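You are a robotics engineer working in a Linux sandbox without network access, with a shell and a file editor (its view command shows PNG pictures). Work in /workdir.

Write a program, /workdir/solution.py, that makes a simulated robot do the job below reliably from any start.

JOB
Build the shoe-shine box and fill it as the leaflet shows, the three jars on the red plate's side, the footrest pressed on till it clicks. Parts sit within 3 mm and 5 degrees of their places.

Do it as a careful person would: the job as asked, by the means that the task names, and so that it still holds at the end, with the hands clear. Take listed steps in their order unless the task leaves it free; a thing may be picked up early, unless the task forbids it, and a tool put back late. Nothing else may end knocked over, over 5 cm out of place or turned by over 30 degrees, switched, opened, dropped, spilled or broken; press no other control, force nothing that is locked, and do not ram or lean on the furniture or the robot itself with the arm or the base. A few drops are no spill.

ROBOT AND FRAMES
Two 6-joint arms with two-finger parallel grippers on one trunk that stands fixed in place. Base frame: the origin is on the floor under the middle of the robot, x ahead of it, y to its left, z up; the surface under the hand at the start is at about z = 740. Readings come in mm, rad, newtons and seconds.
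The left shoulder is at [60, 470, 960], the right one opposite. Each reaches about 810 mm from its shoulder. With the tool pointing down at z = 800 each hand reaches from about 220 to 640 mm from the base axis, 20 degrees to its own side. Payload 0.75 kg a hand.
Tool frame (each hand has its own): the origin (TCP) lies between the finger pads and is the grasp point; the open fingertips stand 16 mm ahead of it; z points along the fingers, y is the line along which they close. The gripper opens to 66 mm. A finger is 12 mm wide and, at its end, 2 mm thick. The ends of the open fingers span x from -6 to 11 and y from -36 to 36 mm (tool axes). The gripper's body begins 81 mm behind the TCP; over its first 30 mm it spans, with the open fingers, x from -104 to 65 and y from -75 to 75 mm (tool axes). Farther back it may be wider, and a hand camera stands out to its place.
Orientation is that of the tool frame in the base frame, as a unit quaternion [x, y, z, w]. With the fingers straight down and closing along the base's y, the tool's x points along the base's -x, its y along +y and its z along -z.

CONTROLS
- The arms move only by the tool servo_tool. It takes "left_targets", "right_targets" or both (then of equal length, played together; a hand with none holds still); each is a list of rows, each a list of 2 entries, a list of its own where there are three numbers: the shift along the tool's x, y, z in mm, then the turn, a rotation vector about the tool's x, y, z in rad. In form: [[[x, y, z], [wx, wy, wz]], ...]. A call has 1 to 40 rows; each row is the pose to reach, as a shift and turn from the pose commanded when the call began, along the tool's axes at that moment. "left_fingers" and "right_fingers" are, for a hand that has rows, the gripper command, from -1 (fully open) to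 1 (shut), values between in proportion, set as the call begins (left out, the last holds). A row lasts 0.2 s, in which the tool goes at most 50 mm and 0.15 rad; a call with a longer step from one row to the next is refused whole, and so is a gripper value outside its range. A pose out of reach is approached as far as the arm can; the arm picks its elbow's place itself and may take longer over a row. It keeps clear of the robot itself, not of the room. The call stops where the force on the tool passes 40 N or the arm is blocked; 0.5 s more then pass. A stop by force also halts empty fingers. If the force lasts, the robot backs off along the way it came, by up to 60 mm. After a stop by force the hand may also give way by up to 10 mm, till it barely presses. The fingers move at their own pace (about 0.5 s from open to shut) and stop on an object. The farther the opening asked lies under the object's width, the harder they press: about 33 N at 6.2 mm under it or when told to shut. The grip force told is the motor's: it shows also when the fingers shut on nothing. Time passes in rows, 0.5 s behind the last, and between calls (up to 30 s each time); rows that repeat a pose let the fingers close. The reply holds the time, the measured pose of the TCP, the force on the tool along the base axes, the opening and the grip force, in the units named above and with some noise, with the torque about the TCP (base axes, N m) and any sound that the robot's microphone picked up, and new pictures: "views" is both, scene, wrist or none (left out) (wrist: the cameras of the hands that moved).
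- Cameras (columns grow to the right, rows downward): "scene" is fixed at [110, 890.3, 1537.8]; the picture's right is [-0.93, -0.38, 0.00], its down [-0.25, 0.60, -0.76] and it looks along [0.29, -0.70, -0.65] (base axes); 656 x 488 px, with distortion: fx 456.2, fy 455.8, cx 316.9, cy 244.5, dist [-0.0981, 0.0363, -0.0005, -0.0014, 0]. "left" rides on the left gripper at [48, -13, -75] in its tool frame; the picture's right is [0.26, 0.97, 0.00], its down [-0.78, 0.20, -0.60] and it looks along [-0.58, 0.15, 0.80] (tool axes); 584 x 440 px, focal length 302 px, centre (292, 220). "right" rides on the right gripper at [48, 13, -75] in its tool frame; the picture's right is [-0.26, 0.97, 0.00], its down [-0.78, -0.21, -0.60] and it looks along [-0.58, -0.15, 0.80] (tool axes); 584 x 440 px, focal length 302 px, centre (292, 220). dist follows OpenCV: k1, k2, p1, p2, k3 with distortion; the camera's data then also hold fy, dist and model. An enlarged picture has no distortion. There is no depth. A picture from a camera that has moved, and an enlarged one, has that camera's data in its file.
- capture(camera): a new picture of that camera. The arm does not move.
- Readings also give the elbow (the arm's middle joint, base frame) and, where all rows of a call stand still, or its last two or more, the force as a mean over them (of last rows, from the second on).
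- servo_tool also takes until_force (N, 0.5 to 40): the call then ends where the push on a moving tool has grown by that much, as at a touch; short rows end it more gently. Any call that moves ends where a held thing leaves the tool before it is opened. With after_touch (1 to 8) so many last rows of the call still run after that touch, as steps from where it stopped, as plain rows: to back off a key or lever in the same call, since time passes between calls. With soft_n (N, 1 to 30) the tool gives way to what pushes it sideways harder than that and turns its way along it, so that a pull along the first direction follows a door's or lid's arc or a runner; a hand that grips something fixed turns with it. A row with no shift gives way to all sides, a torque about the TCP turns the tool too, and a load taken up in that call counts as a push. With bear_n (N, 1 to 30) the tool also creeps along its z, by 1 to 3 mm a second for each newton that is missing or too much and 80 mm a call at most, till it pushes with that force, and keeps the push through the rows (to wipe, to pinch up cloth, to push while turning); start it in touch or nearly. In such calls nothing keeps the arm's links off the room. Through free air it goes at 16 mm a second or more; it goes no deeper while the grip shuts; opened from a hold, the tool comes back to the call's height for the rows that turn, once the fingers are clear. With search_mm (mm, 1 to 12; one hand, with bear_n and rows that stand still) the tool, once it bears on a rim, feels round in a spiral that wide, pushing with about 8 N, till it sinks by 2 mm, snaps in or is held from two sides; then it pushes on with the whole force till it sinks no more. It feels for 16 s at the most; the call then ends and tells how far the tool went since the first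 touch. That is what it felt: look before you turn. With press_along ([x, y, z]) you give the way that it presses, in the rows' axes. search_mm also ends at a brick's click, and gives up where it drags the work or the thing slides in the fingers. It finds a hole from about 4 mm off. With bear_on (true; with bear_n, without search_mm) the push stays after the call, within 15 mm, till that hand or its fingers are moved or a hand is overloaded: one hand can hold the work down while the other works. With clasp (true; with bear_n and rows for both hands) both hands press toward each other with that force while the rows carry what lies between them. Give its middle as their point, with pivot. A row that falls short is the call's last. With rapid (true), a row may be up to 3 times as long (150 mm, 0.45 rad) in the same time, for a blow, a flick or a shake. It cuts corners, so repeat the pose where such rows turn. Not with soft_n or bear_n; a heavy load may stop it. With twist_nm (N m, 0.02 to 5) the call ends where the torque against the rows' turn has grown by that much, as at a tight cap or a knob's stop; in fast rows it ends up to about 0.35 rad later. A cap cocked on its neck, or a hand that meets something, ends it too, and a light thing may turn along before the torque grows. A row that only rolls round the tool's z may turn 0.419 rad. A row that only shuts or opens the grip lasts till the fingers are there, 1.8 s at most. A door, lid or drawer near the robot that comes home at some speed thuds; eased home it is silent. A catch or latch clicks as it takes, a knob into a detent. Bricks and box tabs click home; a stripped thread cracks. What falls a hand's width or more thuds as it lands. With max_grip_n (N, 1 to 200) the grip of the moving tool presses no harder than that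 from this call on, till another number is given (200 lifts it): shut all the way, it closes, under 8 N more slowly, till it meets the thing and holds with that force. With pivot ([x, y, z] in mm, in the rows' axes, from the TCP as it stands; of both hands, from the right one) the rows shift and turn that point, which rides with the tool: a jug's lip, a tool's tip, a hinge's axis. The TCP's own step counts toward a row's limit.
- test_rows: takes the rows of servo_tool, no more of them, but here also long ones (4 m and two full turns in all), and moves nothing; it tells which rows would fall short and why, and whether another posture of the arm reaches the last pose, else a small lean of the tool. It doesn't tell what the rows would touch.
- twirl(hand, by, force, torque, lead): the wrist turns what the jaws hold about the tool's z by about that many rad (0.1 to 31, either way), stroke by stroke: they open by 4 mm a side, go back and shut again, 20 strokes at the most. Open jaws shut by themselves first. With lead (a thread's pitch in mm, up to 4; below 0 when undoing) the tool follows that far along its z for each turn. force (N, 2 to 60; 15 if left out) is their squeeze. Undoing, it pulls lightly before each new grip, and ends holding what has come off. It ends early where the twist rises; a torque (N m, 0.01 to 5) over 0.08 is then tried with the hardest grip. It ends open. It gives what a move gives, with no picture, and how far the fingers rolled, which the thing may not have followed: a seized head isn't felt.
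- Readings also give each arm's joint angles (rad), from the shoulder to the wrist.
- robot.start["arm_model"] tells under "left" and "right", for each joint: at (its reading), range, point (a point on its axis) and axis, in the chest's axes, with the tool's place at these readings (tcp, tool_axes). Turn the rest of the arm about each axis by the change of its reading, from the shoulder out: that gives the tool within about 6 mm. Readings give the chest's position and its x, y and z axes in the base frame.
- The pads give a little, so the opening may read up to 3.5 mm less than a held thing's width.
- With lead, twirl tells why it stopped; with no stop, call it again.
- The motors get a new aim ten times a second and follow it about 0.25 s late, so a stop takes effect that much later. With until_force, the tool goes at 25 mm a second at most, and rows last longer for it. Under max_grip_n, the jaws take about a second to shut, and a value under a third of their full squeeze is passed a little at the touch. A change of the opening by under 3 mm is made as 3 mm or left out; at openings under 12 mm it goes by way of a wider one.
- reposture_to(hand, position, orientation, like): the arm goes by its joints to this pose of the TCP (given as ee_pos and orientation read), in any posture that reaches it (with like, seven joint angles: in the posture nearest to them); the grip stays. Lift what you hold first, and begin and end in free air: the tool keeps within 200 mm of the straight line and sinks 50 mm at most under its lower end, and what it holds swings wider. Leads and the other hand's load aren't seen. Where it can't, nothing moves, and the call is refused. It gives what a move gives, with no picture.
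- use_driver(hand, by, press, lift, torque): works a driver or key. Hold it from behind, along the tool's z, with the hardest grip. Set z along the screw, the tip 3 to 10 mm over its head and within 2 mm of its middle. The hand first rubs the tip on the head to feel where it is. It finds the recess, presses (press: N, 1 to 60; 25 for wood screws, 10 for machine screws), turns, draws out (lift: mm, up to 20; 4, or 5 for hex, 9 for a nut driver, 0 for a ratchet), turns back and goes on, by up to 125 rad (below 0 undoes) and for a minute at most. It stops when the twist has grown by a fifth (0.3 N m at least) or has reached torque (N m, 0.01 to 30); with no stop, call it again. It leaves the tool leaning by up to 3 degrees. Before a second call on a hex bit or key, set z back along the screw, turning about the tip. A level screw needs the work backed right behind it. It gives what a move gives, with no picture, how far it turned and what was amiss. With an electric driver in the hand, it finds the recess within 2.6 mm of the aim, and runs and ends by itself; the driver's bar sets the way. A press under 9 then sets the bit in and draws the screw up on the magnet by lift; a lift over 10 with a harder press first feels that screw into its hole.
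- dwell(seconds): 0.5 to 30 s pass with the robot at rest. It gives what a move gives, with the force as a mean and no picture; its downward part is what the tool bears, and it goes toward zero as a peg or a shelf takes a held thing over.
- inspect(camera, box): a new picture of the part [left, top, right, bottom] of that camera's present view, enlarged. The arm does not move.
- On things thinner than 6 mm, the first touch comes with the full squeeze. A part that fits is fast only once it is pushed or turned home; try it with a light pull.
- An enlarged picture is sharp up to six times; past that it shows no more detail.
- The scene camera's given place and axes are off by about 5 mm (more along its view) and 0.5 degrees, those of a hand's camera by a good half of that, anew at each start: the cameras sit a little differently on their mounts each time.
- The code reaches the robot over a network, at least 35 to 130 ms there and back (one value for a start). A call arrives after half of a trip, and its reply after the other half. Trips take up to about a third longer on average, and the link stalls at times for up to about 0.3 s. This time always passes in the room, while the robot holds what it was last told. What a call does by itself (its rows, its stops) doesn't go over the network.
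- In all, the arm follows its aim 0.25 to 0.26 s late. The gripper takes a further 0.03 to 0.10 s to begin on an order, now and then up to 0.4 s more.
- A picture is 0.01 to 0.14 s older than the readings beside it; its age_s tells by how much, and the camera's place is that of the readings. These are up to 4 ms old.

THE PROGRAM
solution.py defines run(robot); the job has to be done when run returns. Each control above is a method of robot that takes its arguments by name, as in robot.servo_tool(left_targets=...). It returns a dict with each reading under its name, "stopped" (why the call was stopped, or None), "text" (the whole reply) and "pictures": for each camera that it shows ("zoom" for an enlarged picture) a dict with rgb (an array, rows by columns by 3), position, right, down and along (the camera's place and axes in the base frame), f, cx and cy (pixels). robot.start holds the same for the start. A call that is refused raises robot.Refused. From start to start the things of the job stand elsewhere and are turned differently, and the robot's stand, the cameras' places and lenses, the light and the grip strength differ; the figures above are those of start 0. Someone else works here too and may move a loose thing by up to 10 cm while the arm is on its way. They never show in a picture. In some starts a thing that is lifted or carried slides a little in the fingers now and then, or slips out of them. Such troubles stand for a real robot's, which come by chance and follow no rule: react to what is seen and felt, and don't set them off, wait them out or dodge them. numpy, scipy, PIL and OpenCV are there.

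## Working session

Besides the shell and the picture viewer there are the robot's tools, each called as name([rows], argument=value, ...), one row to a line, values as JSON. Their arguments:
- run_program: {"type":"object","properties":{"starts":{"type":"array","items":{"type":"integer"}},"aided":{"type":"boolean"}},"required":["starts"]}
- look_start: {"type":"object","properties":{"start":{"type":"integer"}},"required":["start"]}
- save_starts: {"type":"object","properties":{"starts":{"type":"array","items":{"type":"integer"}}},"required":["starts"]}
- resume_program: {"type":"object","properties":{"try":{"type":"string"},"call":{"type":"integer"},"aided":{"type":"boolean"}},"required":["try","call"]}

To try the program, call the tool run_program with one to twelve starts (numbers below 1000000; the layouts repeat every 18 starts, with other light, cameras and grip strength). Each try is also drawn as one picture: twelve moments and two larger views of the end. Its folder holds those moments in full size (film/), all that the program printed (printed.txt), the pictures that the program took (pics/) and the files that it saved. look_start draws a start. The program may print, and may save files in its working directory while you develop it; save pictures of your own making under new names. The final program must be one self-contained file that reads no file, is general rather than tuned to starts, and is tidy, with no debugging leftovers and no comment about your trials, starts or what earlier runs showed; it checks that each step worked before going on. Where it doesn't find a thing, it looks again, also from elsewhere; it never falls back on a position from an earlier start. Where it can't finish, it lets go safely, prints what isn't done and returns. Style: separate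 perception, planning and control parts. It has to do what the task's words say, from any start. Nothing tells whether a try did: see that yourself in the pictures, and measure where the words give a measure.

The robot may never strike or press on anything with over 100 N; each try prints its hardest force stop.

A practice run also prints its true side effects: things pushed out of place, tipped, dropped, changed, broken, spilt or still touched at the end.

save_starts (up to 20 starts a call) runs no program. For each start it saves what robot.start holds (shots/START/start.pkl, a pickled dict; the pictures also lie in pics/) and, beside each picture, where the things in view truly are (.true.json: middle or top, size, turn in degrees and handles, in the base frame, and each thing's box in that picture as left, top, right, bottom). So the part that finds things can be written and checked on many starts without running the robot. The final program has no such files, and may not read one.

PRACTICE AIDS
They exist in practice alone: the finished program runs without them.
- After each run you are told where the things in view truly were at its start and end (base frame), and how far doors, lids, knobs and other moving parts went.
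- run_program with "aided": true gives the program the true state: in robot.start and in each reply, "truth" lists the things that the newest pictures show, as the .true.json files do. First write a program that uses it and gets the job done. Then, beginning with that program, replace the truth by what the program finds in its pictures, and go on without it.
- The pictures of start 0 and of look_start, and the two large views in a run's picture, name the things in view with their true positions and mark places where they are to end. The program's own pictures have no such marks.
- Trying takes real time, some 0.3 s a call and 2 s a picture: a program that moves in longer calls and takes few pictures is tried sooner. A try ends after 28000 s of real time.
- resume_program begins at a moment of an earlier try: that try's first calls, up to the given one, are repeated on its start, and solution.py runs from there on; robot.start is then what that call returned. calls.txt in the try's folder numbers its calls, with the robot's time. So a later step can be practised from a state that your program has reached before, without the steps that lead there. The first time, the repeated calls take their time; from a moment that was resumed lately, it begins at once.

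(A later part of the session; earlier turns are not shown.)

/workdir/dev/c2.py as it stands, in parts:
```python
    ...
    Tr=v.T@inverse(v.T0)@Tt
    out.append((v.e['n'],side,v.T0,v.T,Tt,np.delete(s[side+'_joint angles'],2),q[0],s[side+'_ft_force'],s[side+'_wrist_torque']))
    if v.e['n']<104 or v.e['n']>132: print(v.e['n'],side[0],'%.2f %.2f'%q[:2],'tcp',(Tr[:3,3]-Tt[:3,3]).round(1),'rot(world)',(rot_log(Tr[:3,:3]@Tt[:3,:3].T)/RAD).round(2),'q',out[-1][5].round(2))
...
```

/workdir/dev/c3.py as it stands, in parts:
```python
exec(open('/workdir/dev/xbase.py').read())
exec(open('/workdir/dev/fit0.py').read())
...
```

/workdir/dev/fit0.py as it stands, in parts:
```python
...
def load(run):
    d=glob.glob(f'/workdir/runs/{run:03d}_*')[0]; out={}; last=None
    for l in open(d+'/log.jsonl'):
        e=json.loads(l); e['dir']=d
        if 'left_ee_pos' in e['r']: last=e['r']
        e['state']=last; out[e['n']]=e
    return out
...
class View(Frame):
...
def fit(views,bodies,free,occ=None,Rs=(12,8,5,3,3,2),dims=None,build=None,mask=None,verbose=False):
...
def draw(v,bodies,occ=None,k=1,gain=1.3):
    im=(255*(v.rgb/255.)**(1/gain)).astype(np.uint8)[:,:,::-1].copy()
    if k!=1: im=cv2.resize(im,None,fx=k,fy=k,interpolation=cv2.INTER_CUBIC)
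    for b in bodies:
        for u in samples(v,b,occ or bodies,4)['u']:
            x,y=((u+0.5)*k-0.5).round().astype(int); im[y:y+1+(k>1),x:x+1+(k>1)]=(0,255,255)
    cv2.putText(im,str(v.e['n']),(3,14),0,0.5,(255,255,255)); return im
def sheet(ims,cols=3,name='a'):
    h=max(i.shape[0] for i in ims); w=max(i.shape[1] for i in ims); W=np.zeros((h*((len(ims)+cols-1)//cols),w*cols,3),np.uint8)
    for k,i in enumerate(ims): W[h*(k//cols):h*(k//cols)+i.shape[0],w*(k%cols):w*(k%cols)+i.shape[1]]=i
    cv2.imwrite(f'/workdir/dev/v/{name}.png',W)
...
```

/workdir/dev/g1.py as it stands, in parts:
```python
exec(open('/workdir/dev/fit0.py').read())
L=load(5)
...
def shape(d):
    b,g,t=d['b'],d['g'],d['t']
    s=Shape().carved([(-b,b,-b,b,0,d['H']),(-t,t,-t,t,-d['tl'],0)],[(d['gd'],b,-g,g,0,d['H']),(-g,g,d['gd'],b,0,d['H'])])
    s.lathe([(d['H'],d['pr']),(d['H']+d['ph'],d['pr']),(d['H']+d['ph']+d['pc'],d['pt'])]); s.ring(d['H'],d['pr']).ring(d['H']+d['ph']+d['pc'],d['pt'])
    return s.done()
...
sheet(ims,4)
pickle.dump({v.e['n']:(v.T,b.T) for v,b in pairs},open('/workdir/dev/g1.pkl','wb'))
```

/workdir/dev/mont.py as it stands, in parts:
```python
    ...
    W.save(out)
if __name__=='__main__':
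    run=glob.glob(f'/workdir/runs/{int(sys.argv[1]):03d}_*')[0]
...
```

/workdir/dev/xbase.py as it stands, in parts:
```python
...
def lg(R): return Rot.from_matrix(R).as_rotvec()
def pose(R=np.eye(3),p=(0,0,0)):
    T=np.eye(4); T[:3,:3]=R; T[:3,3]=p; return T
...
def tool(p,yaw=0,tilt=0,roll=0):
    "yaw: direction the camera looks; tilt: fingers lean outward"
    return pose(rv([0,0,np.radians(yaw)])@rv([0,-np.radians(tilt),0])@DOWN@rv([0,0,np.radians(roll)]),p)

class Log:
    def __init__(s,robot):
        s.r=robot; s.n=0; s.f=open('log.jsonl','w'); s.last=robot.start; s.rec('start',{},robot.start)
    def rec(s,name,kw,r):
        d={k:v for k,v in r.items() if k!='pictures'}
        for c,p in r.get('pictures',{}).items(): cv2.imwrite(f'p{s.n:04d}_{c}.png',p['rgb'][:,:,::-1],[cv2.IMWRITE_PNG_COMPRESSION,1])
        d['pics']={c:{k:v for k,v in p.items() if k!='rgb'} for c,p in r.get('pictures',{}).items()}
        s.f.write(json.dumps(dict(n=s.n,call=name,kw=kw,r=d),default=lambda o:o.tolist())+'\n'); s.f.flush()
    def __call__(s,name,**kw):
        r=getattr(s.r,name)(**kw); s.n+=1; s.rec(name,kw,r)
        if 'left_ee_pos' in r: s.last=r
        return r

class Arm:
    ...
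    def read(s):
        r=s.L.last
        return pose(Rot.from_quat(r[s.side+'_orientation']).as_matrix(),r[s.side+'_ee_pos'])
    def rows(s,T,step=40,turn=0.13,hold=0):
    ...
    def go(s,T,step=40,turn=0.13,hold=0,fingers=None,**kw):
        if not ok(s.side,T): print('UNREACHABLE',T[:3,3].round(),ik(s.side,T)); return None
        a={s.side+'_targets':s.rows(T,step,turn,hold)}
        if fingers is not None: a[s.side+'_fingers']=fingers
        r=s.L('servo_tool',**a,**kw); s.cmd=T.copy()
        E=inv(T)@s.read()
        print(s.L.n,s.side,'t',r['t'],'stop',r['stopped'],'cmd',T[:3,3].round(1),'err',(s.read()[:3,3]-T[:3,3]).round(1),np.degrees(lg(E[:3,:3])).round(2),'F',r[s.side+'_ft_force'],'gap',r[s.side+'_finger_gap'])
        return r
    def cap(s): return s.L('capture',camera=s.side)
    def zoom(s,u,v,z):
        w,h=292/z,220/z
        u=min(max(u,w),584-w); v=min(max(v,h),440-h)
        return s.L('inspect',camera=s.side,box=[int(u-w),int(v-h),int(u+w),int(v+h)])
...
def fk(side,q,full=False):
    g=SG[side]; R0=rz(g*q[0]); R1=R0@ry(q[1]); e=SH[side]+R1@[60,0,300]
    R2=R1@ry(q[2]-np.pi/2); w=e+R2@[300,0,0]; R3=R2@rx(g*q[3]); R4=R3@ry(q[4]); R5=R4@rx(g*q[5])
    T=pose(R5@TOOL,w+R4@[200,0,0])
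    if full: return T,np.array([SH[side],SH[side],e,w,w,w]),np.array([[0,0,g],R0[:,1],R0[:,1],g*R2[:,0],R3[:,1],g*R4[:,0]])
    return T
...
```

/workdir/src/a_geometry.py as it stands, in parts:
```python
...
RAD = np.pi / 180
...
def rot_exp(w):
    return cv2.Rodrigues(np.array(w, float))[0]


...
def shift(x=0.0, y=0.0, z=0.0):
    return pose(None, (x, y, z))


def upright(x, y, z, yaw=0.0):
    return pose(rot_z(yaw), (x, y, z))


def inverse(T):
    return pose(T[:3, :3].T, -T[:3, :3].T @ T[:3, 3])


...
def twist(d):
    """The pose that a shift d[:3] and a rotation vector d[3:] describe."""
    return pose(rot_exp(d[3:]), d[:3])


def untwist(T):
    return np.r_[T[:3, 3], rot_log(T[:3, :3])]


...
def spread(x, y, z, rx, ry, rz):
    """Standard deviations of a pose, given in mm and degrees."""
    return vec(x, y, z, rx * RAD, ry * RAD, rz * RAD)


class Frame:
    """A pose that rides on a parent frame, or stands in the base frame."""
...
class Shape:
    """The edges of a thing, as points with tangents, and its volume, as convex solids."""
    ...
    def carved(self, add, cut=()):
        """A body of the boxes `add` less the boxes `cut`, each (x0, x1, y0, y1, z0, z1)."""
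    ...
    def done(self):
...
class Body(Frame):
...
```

View /workdir/dev/v/a.png

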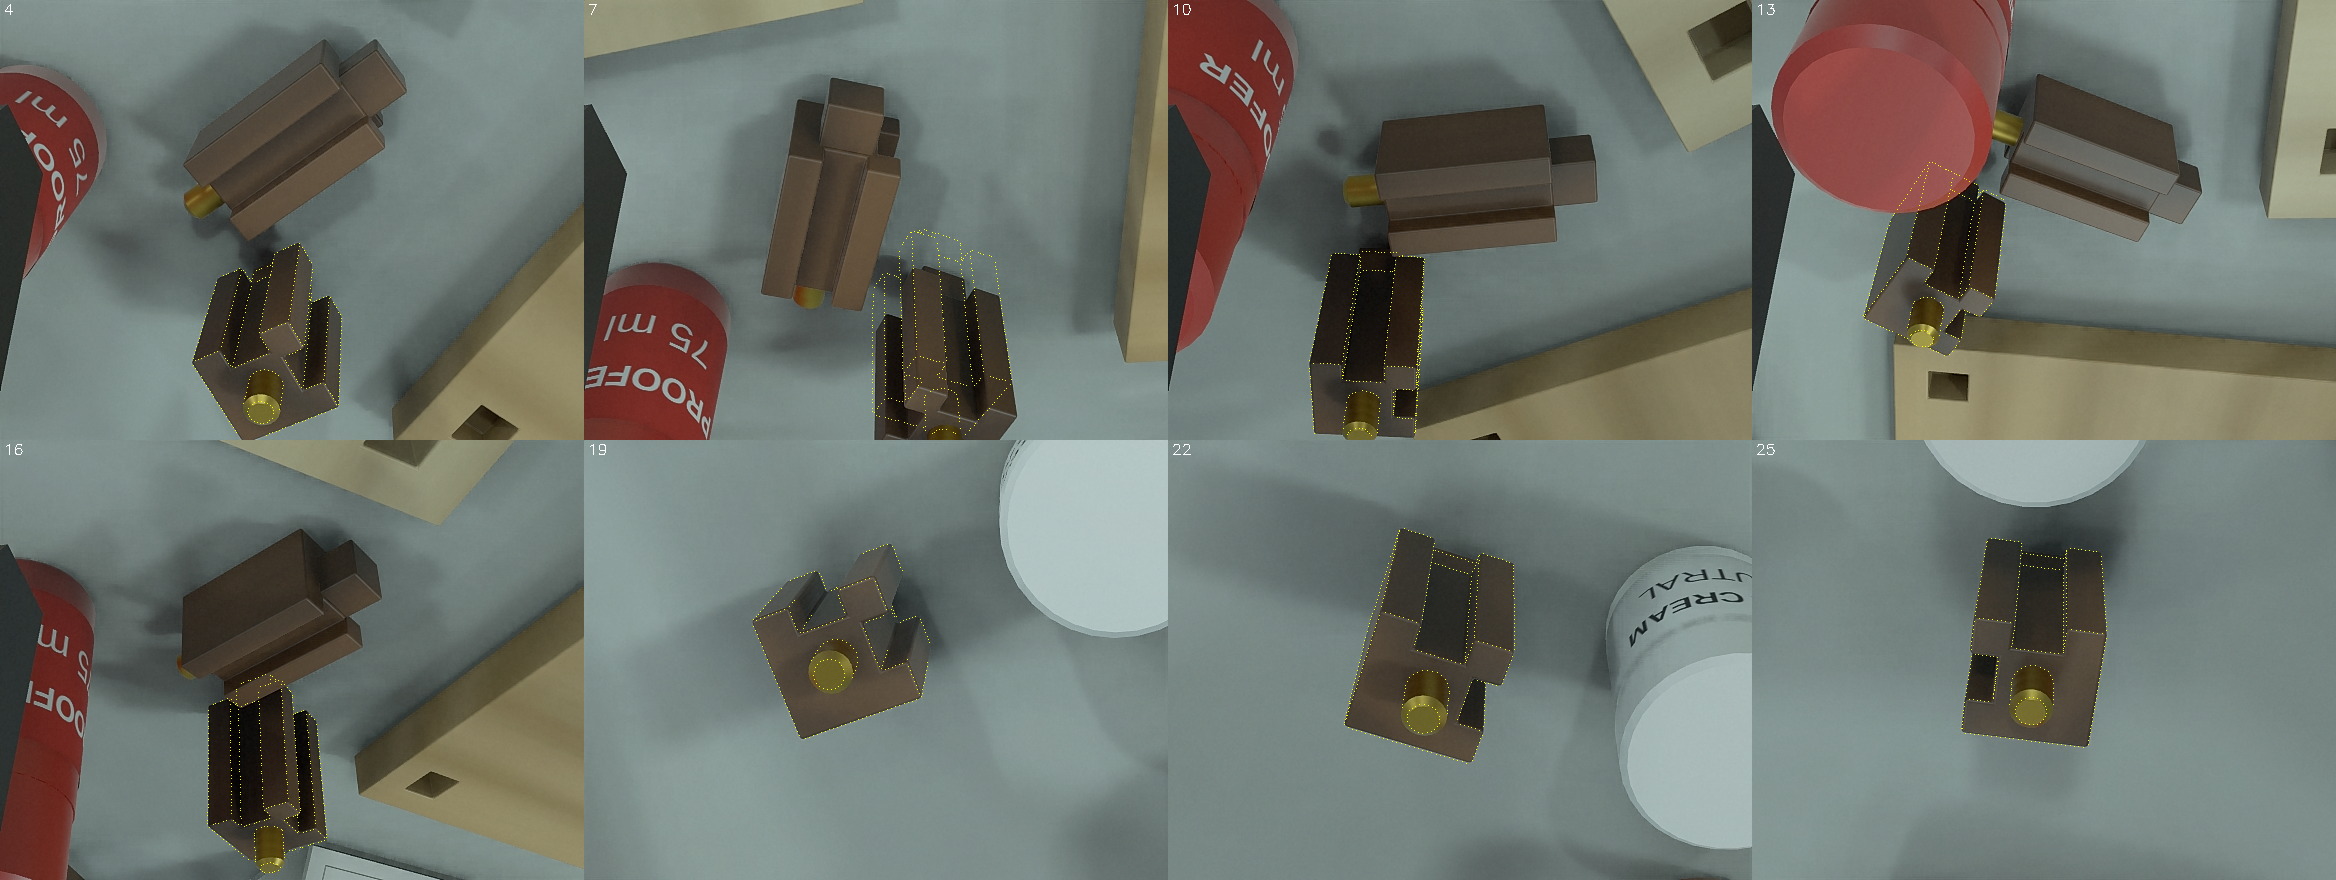

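```bash
cd /workdir; cat > dev/g2.py <<'E'
src=open('/workdir/dev/g1.py').read(); exec(src[:src.index('# init')])
P=pickle.load(open('/workdir/dev/g1.pkl','rb')); del V[7]
pairs=[]
for n,v in V.items():
    v.T=P[n][0]; b=Body(shape(D),P[n][1]); pairs.append((v,b))
# lying post from picked corners
def lying(n,pts,uv):
    v=View(L[n]); v.T=np.eye(4)
    K=np.array([[v.f,0,v.c[0]-.5],[0,v.f,v.c[1]-.5],[0,0,1]])
    ok,r,t=cv2.solvePnP(np.array(pts,float),np.array(uv,float),K,None,flags=cv2.SOLVEPNP_SQPNP)
    return v,Body(shape(D),pose(rot_exp(r.ravel()),t.ravel()))
# top face has a groove (+x or +y); in view 7 the right side has the other groove
for n,pts,uv in [(7,[(14,-14,0),(14,14,0),(14,-14,47),(14,14,47),(7,-7,-11),(7,7,-11)],[(207,156),(316,160),(178,293),(279,310),(238,141),(294,148)]),
 (4,[(14,-14,0),(14,14,0),(14,-14,47),(14,14,47),(-14,-14,0),(7,7,-11)],[(334,75),(384,147),(186,166),(248,239),(324,40),(406,92)]),
 (10,[(14,-14,0),(14,14,0),(14,-14,47),(14,14,47),(-14,-14,0),(-14,-14,47)],[(381,156),(388,240),(208,173),(222,255),(376,105),(215,121)]),
 (16,[(14,-14,0),(14,14,0),(14,-14,47),(14,14,47),(-14,-14,0),(-14,-14,47)],[(309,157),(362,203),(184,228),(236,267),(300,90),(183,157)])]:
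    v,b=lying(n,pts,uv); print(n,fit([v],[b],{b:spread(5,5,5,5,5,5)},Rs=(10,8,5,3))[:2]); pairs.append((v,b))
Bs=[b for v,b in pairs]
# each view sees only its own body: move the pairs far apart
for i,(v,b) in enumerate(pairs):
    S=shift(0,0,0); I=inverse(v.T); b.T=shift(1e5*i,0,0)@I@b.T; v.T=shift(1e5*i,0,0)
d={k:D[k] for k in D if k!='b'}
fit([v for v,b in pairs],Bs,{b:spread(5,5,5,5,5,5) for b in Bs},Rs=(5,4,3,3,2,2),dims=d,build=build,verbose=True)
sheet([draw(v,[b],k=2)[100:700,200:900] for v,b in pairs[-4:]],2)
E
python3 dev/g2.py
cat > dev/g3.py <<'E'
exec(open('/workdir/dev/fit0.py').read())
L=load(7)
D=dict(ll=116.5,sl=69.5,dl=76.5,lg0=35,lg1=42,gd=1,sg=5.5,ds=5.5,dz=23,hl=123.5,hw=80,hz=125,tw=30,wx=42,w0=80,w1=103,hs0=35,hs1=42,hsz=23,hh=46,dt=3,t=5,h=46,tt=5)
def shapes(d):
    t,h=d['t'],d['h']
    lo=Shape().carved([(-d['ll'],d['ll'],-t,t,0,h)],[(d['lg0'],d['lg1'],d['gd'],t,0,h),(-d['lg1'],-d['lg0'],d['gd'],t,0,h)]).done()
    sh=Shape().carved([(-d['sl'],d['sl'],-t,t,0,h)],[(-d['sg'],d['sg'],d['gd'],t,0,h)]).done()
    di=Shape().carved([(-d['dl'],d['dl'],-d['dt'],d['dt'],0,h)],[(-d['ds'],d['ds'],-9,9,d['dz'],50)]).done()
    ha=Shape().carved([(-d['hl'],d['hl'],-t,t,0,d['hh']),(-d['hw'],d['hw'],-t,t,0,d['hz']),(-d['tw'],d['tw'],-t,t,0,135)],[(-d['wx'],d['wx'],-9,9,d['w0'],d['w1']),(d['hs0'],d['hs1'],-9,9,0,d['hsz']),(-d['hs1'],-d['hs0'],-9,9,0,d['hsz'])]).done()
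    return [di,di,sh,sh,lo,lo,ha]
def build(d):
    for b,s in zip(Bs,shapes({**D,**d})): b.shape=s
R=Frame(upright(452,407,746,2.9*RAD))
Bs=[Body(s,shift(0,40*(i-3),0),R) for i,s in enumerate(shapes(D))]
rack=Body(Shape().carved([(-60,60,-135,135,-6,0)]+[(s*50-6,s*50+6,40*(i-3)+6,40*(i-2)-6,0,14) for s in(-1,1) for i in range(6)]).done(),None,R)
exec(open('/workdir/dev/xbase.py').read().split('class Log')[0].replace('def pose','def pose_')+open('/workdir/dev/xbase.py').read().split("SH={",1)[1].join(['SH={','']))
def cal(v,side):
    s=v.e['state']; q=np.delete(s[side+'_joint angles'],2); Tt=pose(Rotation.from_quat(s[side+'_orientation']).as_matrix(),s[side+'_ee_pos'])
    off,m={'left':([-.97,.45,-.7,1.34,1.66,1.05],spread(1.3,-.1,1.8,.28,-.03,-.07)),'right':([.28,-.32,.56,-.25,-1.03,-.71],spread(.2,-.8,-.9,-.19,-.14,-.13))}[side]
    v.T=fk(side,q+np.array(off)*RAD)@inverse(fk(side,q))@v.T0@twist(m)
if __name__=='__main__':
  V=[]
  for n in (14,17,20,23,26,29,32,37,40):
    v=View(L[n]); w=View(L[n-1]); cal(v,'left'); cal(w,'left')
    print(n,fit([w],Bs,{w:spread(4,4,4,.7,.7,.7)},occ=Bs+[rack],Rs=(8,6,4,3,2),mask=notfinger)[:2]); v.T=w.T.copy(); V.append(v)
  d={k:D[k] for k in D if k not in('ll',)}
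  fr={v:spread(3,3,3,.5,.5,.5) for v in V}; fr.update({b:spread(1,.5,.01,1,.01,.3) for b in Bs})
  fit(V,Bs,fr,occ=Bs+[rack],Rs=(5,5,5,4,3,3,2,2),dims=d,build=build,mask=notfinger,verbose=True)
  for b in Bs: print(untwist(b.T))
  sheet([draw(v,Bs+[rack]) for v in V],3,'b')
E
python3 dev/g3.py
```

```text
7 (np.float64(0.450354609929078), np.float64(0.3959661520764387))
4 (np.float64(0.6666666666666666), np.float64(0.3117239917802478))
10 (np.float64(0.5105633802816901), np.float64(0.42352340021792584))
16 (np.float64(0.48598130841121495), np.float64(0.4470116110069171))
5 3303 0.74 0.39
4 3319 0.76 0.4
3 3334 0.76 0.38
3 3322 0.76 0.38
2 3323 0.78 0.39
2 3317 0.77 0.39
{'g': (5.6, 0.02), 'gd': (7.92, 0.03), 'H': (45.85, 0.1), 't': (6.81, 0.04), 'tl': (12.2, 0.09), 'pr': (4.44, 0.03), 'ph': (10.69, 2.12), 'pt': (3.0, 0.03), 'pc': (1.69, 2.12)}
14 (np.float64(0.9408602150537635), np.float64(0.3554155516060606))
17 (np.float64(0.875177304964539), np.float64(0.3300306884233736))
20 (np.float64(0.9050925925925926), np.float64(0.41405766195148064))
23 (np.float64(0.9004092769440655), np.float64(0.34954944077020605))
26 (np.float64(0.9123505976095617), np.float64(0.3602349853687801))
29 (np.float64(0.8834645669291339), np.float64(0.3178179997287816))
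32 (np.float64(0.8855172413793103), np.float64(0.3884433905187057))
37 (np.float64(0.700228832951945), np.float64(0.4167821485067884))
40 (np.float64(0.8720379146919431), np.float64(0.41538567190091547))
5 8554 0.89 0.32
5 8379 0.9 0.33
5 8438 0.91 0.33
4 8442 0.91 0.33
3 8431 0.92 0.33
3 8429 0.92 0.33
2 8428 0.92 0.33
2 8426 0.92 0.33
{'sl': (69.44, 0.06), 'dl': (76.52, 0.07), 'lg0': (36.66, 0.11), 'lg1': (43.66, 0.11), 'gd': (0.95, 0.05), 'sg': (5.57, 0.07), 'ds': (5.56, 0.05), 'dz': (21.91, 0.14), 'hl': (123.63, 0.13), 'hw': (80.1, 0.06), 'hz': (124.91, 0.06), 'tw': (29.94, 0.07), 'wx': (42.05, 0.13), 'w0': (81.58, 0.11), 'w1': (102.24, 0.08), 'hs0': (36.51, 0.11), 'hs1': (43.78, 0.12), 'hsz': (23.19, 0.24), 'hh': (45.46, 0.09), 'dt': (2.95, 0.01), 't': (4.97, 0.01), 'h': (45.38, 0.06), 'tt': (5.0, 3.0)}
[   0.028 -120.396   -0.001   -0.004   -0.      -0.   ]
[  0.04  -80.316   0.001  -0.005   0.     -0.   ]
[ -0.02  -40.177   0.001  -0.006   0.     -0.   ]
[ 0.032  0.044  0.001 -0.003  0.    -0.   ]
[ 0.032 40.105 -0.002 -0.005 -0.    -0.   ]
[ 0.044 80.333  0.001  0.     0.     0.   ]
[  0.002 120.452  -0.001   0.001   0.      0.   ]
```

View /workdir/dev/v/b.png

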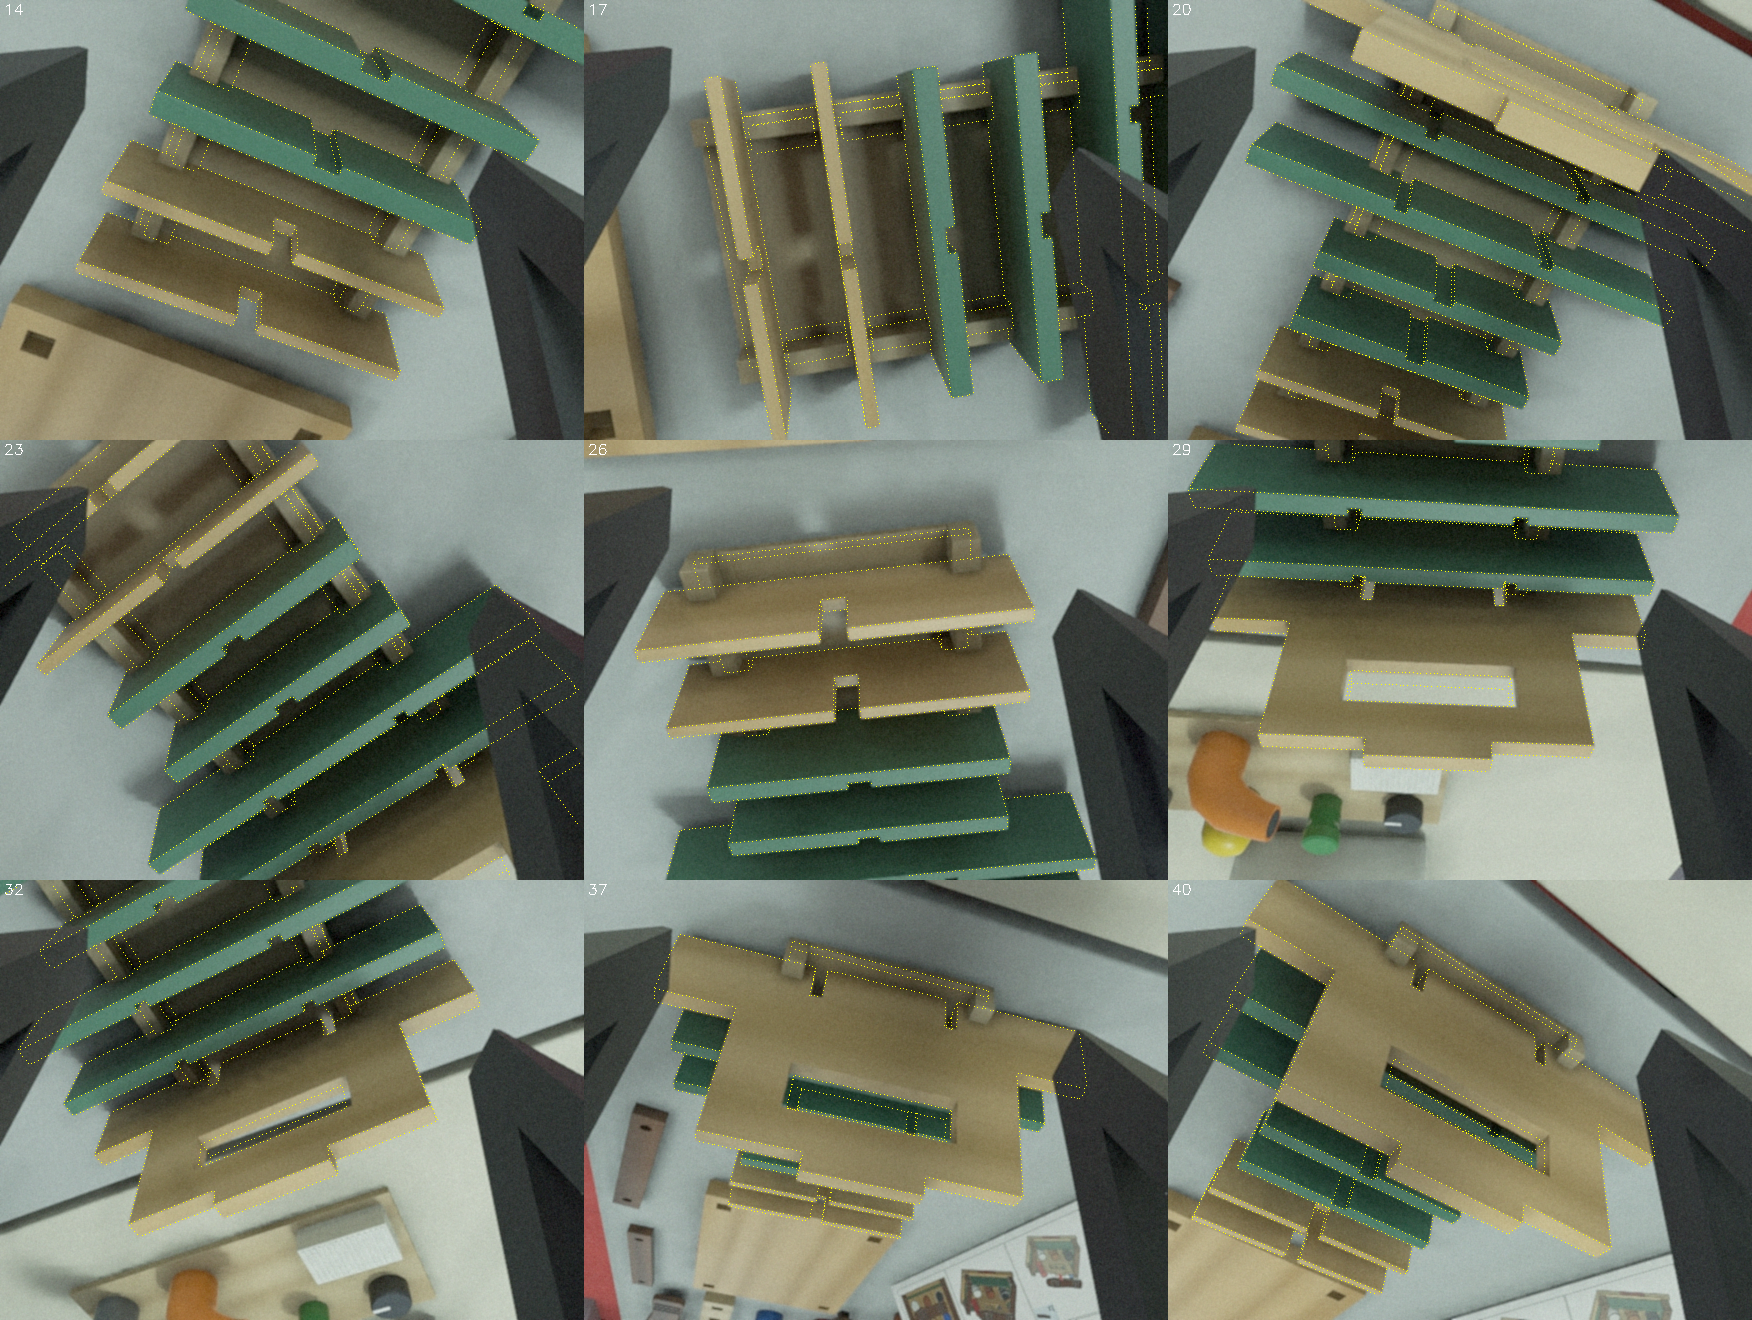

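```bash
cd /workdir
python3 - <<'E'
import json,glob
seen={}
for f in glob.glob('/workdir/runs/*/log.jsonl'):
    for l in open(f):
        e=json.loads(l)
        for t in e['r'].get('truth') or []:
            k=(t['name'],f.split('/')[3].split('_')[1])
            if k not in seen and not any(w in t['name'] for w in('green','divider','post','floor','rail','handle','black','brown')): seen[k]=t; print(k,t)
E
```

```text
('white cream jar', 'start17') {'name': 'white cream jar', 'centre': [633.0, -230.0, 771.0], 'size': [47.0, 47.0, 62.0], 'yaw': 172.0, 'tilt': 0, 'foot_top_z': [740.0, 802.0]}
```

```bash
cd /workdir; cat > dev/e6.py <<'E'
def run(robot):
    L=Log(robot); l=Arm(L,'left'); r=Arm(L,'right')
    l.go(tool((330,400,1100),0),hold=1)
    r.go(tool((250,-560,1100),0),hold=1)
    L('capture',camera='scene')
    for u,v in [(457,262),(520,220),(505,298),(490,385),(415,345),(437,315),(325,235)]:
        h=41 if u>440 else 65
        L('inspect',camera='scene',box=[int(u-h*1.34),v-h,int(u+h*1.34),v+h])
    # low side views of the footrest and a square look at the leaflet's plan
    for p,yaw,tilt in [((180,-210,830),0,25),((300,-520,830),80,25)]:
        r.go(tool((p[0],p[1],1000),yaw,tilt),hold=1); r.go(tool(p,yaw,tilt),hold=1); r.cap(); r.zoom(292,150,2); r.go(tool((p[0],p[1],1000),yaw,tilt))
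    r.go(tool((300,-400,1100),0),hold=1)
    l.go(tool((520,200,900),-25,30),hold=1); l.cap()
    l.go(tool((540,170,880),-25,20),hold=1); l.cap()
    for u,v in [(292,150),(292,220),(292,290)]: l.zoom(u,v,2.5)
E
cat dev/xbase.py dev/e6.py > solution.py
```

```text
(no output)
```

run_program(starts=[12])

```text
start 12: the program ran to its end; ended at 26 s after 28 calls; force stops 0; side effects: none; picture: runs/010_start12/film.png
truly, at the start (base frame, mm): box floor middle [484.0, 142.0, 750.0], turned 81.0 degrees; long green panel middle [438.0, 560.0, 769.0], turned 5.0 degrees; short green panel middle [445.0, 480.0, 769.0], turned 5.0 degrees; slotted divider middle [452.0, 401.0, 769.0], turned 5.0 degrees; brown rail middle [278.0, 281.0, 746.0], turned 2.0 degrees; long green panel middle [442.0, 520.0, 769.0], turned 5.0 degrees; short green panel middle [449.0, 440.0, 769.0], turned 5.0 degrees; slotted divider middle [456.0, 361.0, 769.0], turned 5.0 degrees; brown rail middle [272.0, 48.0, 746.0], turned -1.0 degrees; handle board middle [434.0, 600.0, 813.0], turned 5.0 degrees; corner post middle [488.0, -88.0, 754.0], turned 64.0 degrees; corner post middle [682.0, -104.0, 775.0], turned -47.0 degrees; corner post middle [534.0, -68.0, 775.0], turned 144.0 degrees; corner post middle [531.0, -331.0, 775.0], turned 99.0 degrees; black cream jar middle [413.0, -357.0, 771.0], turned 54.0 degrees; brown cream jar middle [597.0, -217.0, 771.0], turned 178.0 degrees
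truly, at the end (base frame, mm): box floor middle [484.0, 142.0, 750.0], turned 81.0 degrees; long green panel middle [438.0, 560.0, 769.0], turned 5.0 degrees; short green panel middle [445.0, 480.0, 769.0], turned 5.0 degrees; slotted divider middle [452.0, 401.0, 769.0], turned 5.0 degrees; brown rail middle [278.0, 281.0, 746.0], turned 2.0 degrees; long green panel middle [442.0, 520.0, 769.0], turned 5.0 degrees; short green panel middle [449.0, 440.0, 769.0], turned 5.0 degrees; slotted divider middle [456.0, 361.0, 769.0], turned 5.0 degrees; brown rail middle [272.0, 48.0, 746.0], turned -1.0 degrees; handle board middle [434.0, 600.0, 813.0], turned 5.0 degrees; corner post middle [488.0, -88.0, 754.0], turned 64.0 degrees; corner post middle [682.0, -104.0, 775.0], turned -47.0 degrees; corner post middle [534.0, -68.0, 775.0], turned 144.0 degrees; corner post middle [531.0, -331.0, 775.0], turned 99.0 degrees; black cream jar middle [413.0, -357.0, 771.0], turned 54.0 degrees; brown cream jar middle [597.0, -217.0, 771.0], turned 178.0 degrees
1 left t 2.0 stop None cmd [ 330.  400. 1100.] err [ 3.9  0.8 -1.9] [0.34 0.46 0.  ] F [6.6, -1.7, 2.8] gap 65.9
2 right t 5.0 stop None cmd [ 250. -560. 1100.] err [-0.7 -0.4 -6.3] [-1.26  0.34  0.  ] F [0.4, 1.3, -5.4] gap 65.9
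11 right t 8.5 stop None cmd [ 180. -210. 1000.] err [-1.7 -5.3  2.3] [ 0.27 -0.29  0.17] F [0.4, -6.6, -1.4] gap 65.9
12 right t 10.1 stop None cmd [ 180. -210.  830.] err [ 1.9  2.5 22. ] [-0.71 -0.65  0.51] F [-4.0, 0.0, 12.1] gap 65.9
15 right t 11.8 stop None cmd [ 180. -210. 1000.] err [ 0.9 -1.7  5.9] [ 1.16 -0.43 -0.61] F [-0.6, 0.3, -5.4] gap 65.9
16 right t 14.8 stop None cmd [ 300. -520. 1000.] err [-2.8  2.1 12.4] [ 0.01 -1.1  -0.01] F [-3.9, 4.3, -3.5] gap 65.9
17 right t 16.5 stop None cmd [ 300. -520.  830.] err [ 2.5  1.4 17. ] [ 0.63 -0.81 -0.32] F [1.5, -1.8, 4.0] gap 65.9
20 right t 18.3 stop None cmd [ 300. -520. 1000.] err [-1.6  2.   5.9] [-1.13 -1.65  0.34] F [0.7, 0.8, -5.5] gap 65.9
21 right t 21.4 stop None cmd [ 300. -400. 1100.] err [-3.1 -2.5 13.9] [-0.57 -0.34  0.23] F [-5.6, -1.7, -5.1] gap 65.9
22 left t 24.0 stop None cmd [520. 200. 900.] err [-2.4  3.5  3.1] [ 0.21  0.   -0.55] F [-5.3, 4.1, 1.9] gap 65.9
24 left t 25.3 stop None cmd [540. 170. 880.] err [-0.3  3.2  3.9] [ 0.03 -0.31 -0.38] F [-9.2, 5.8, -0.5] gap 65.9
```

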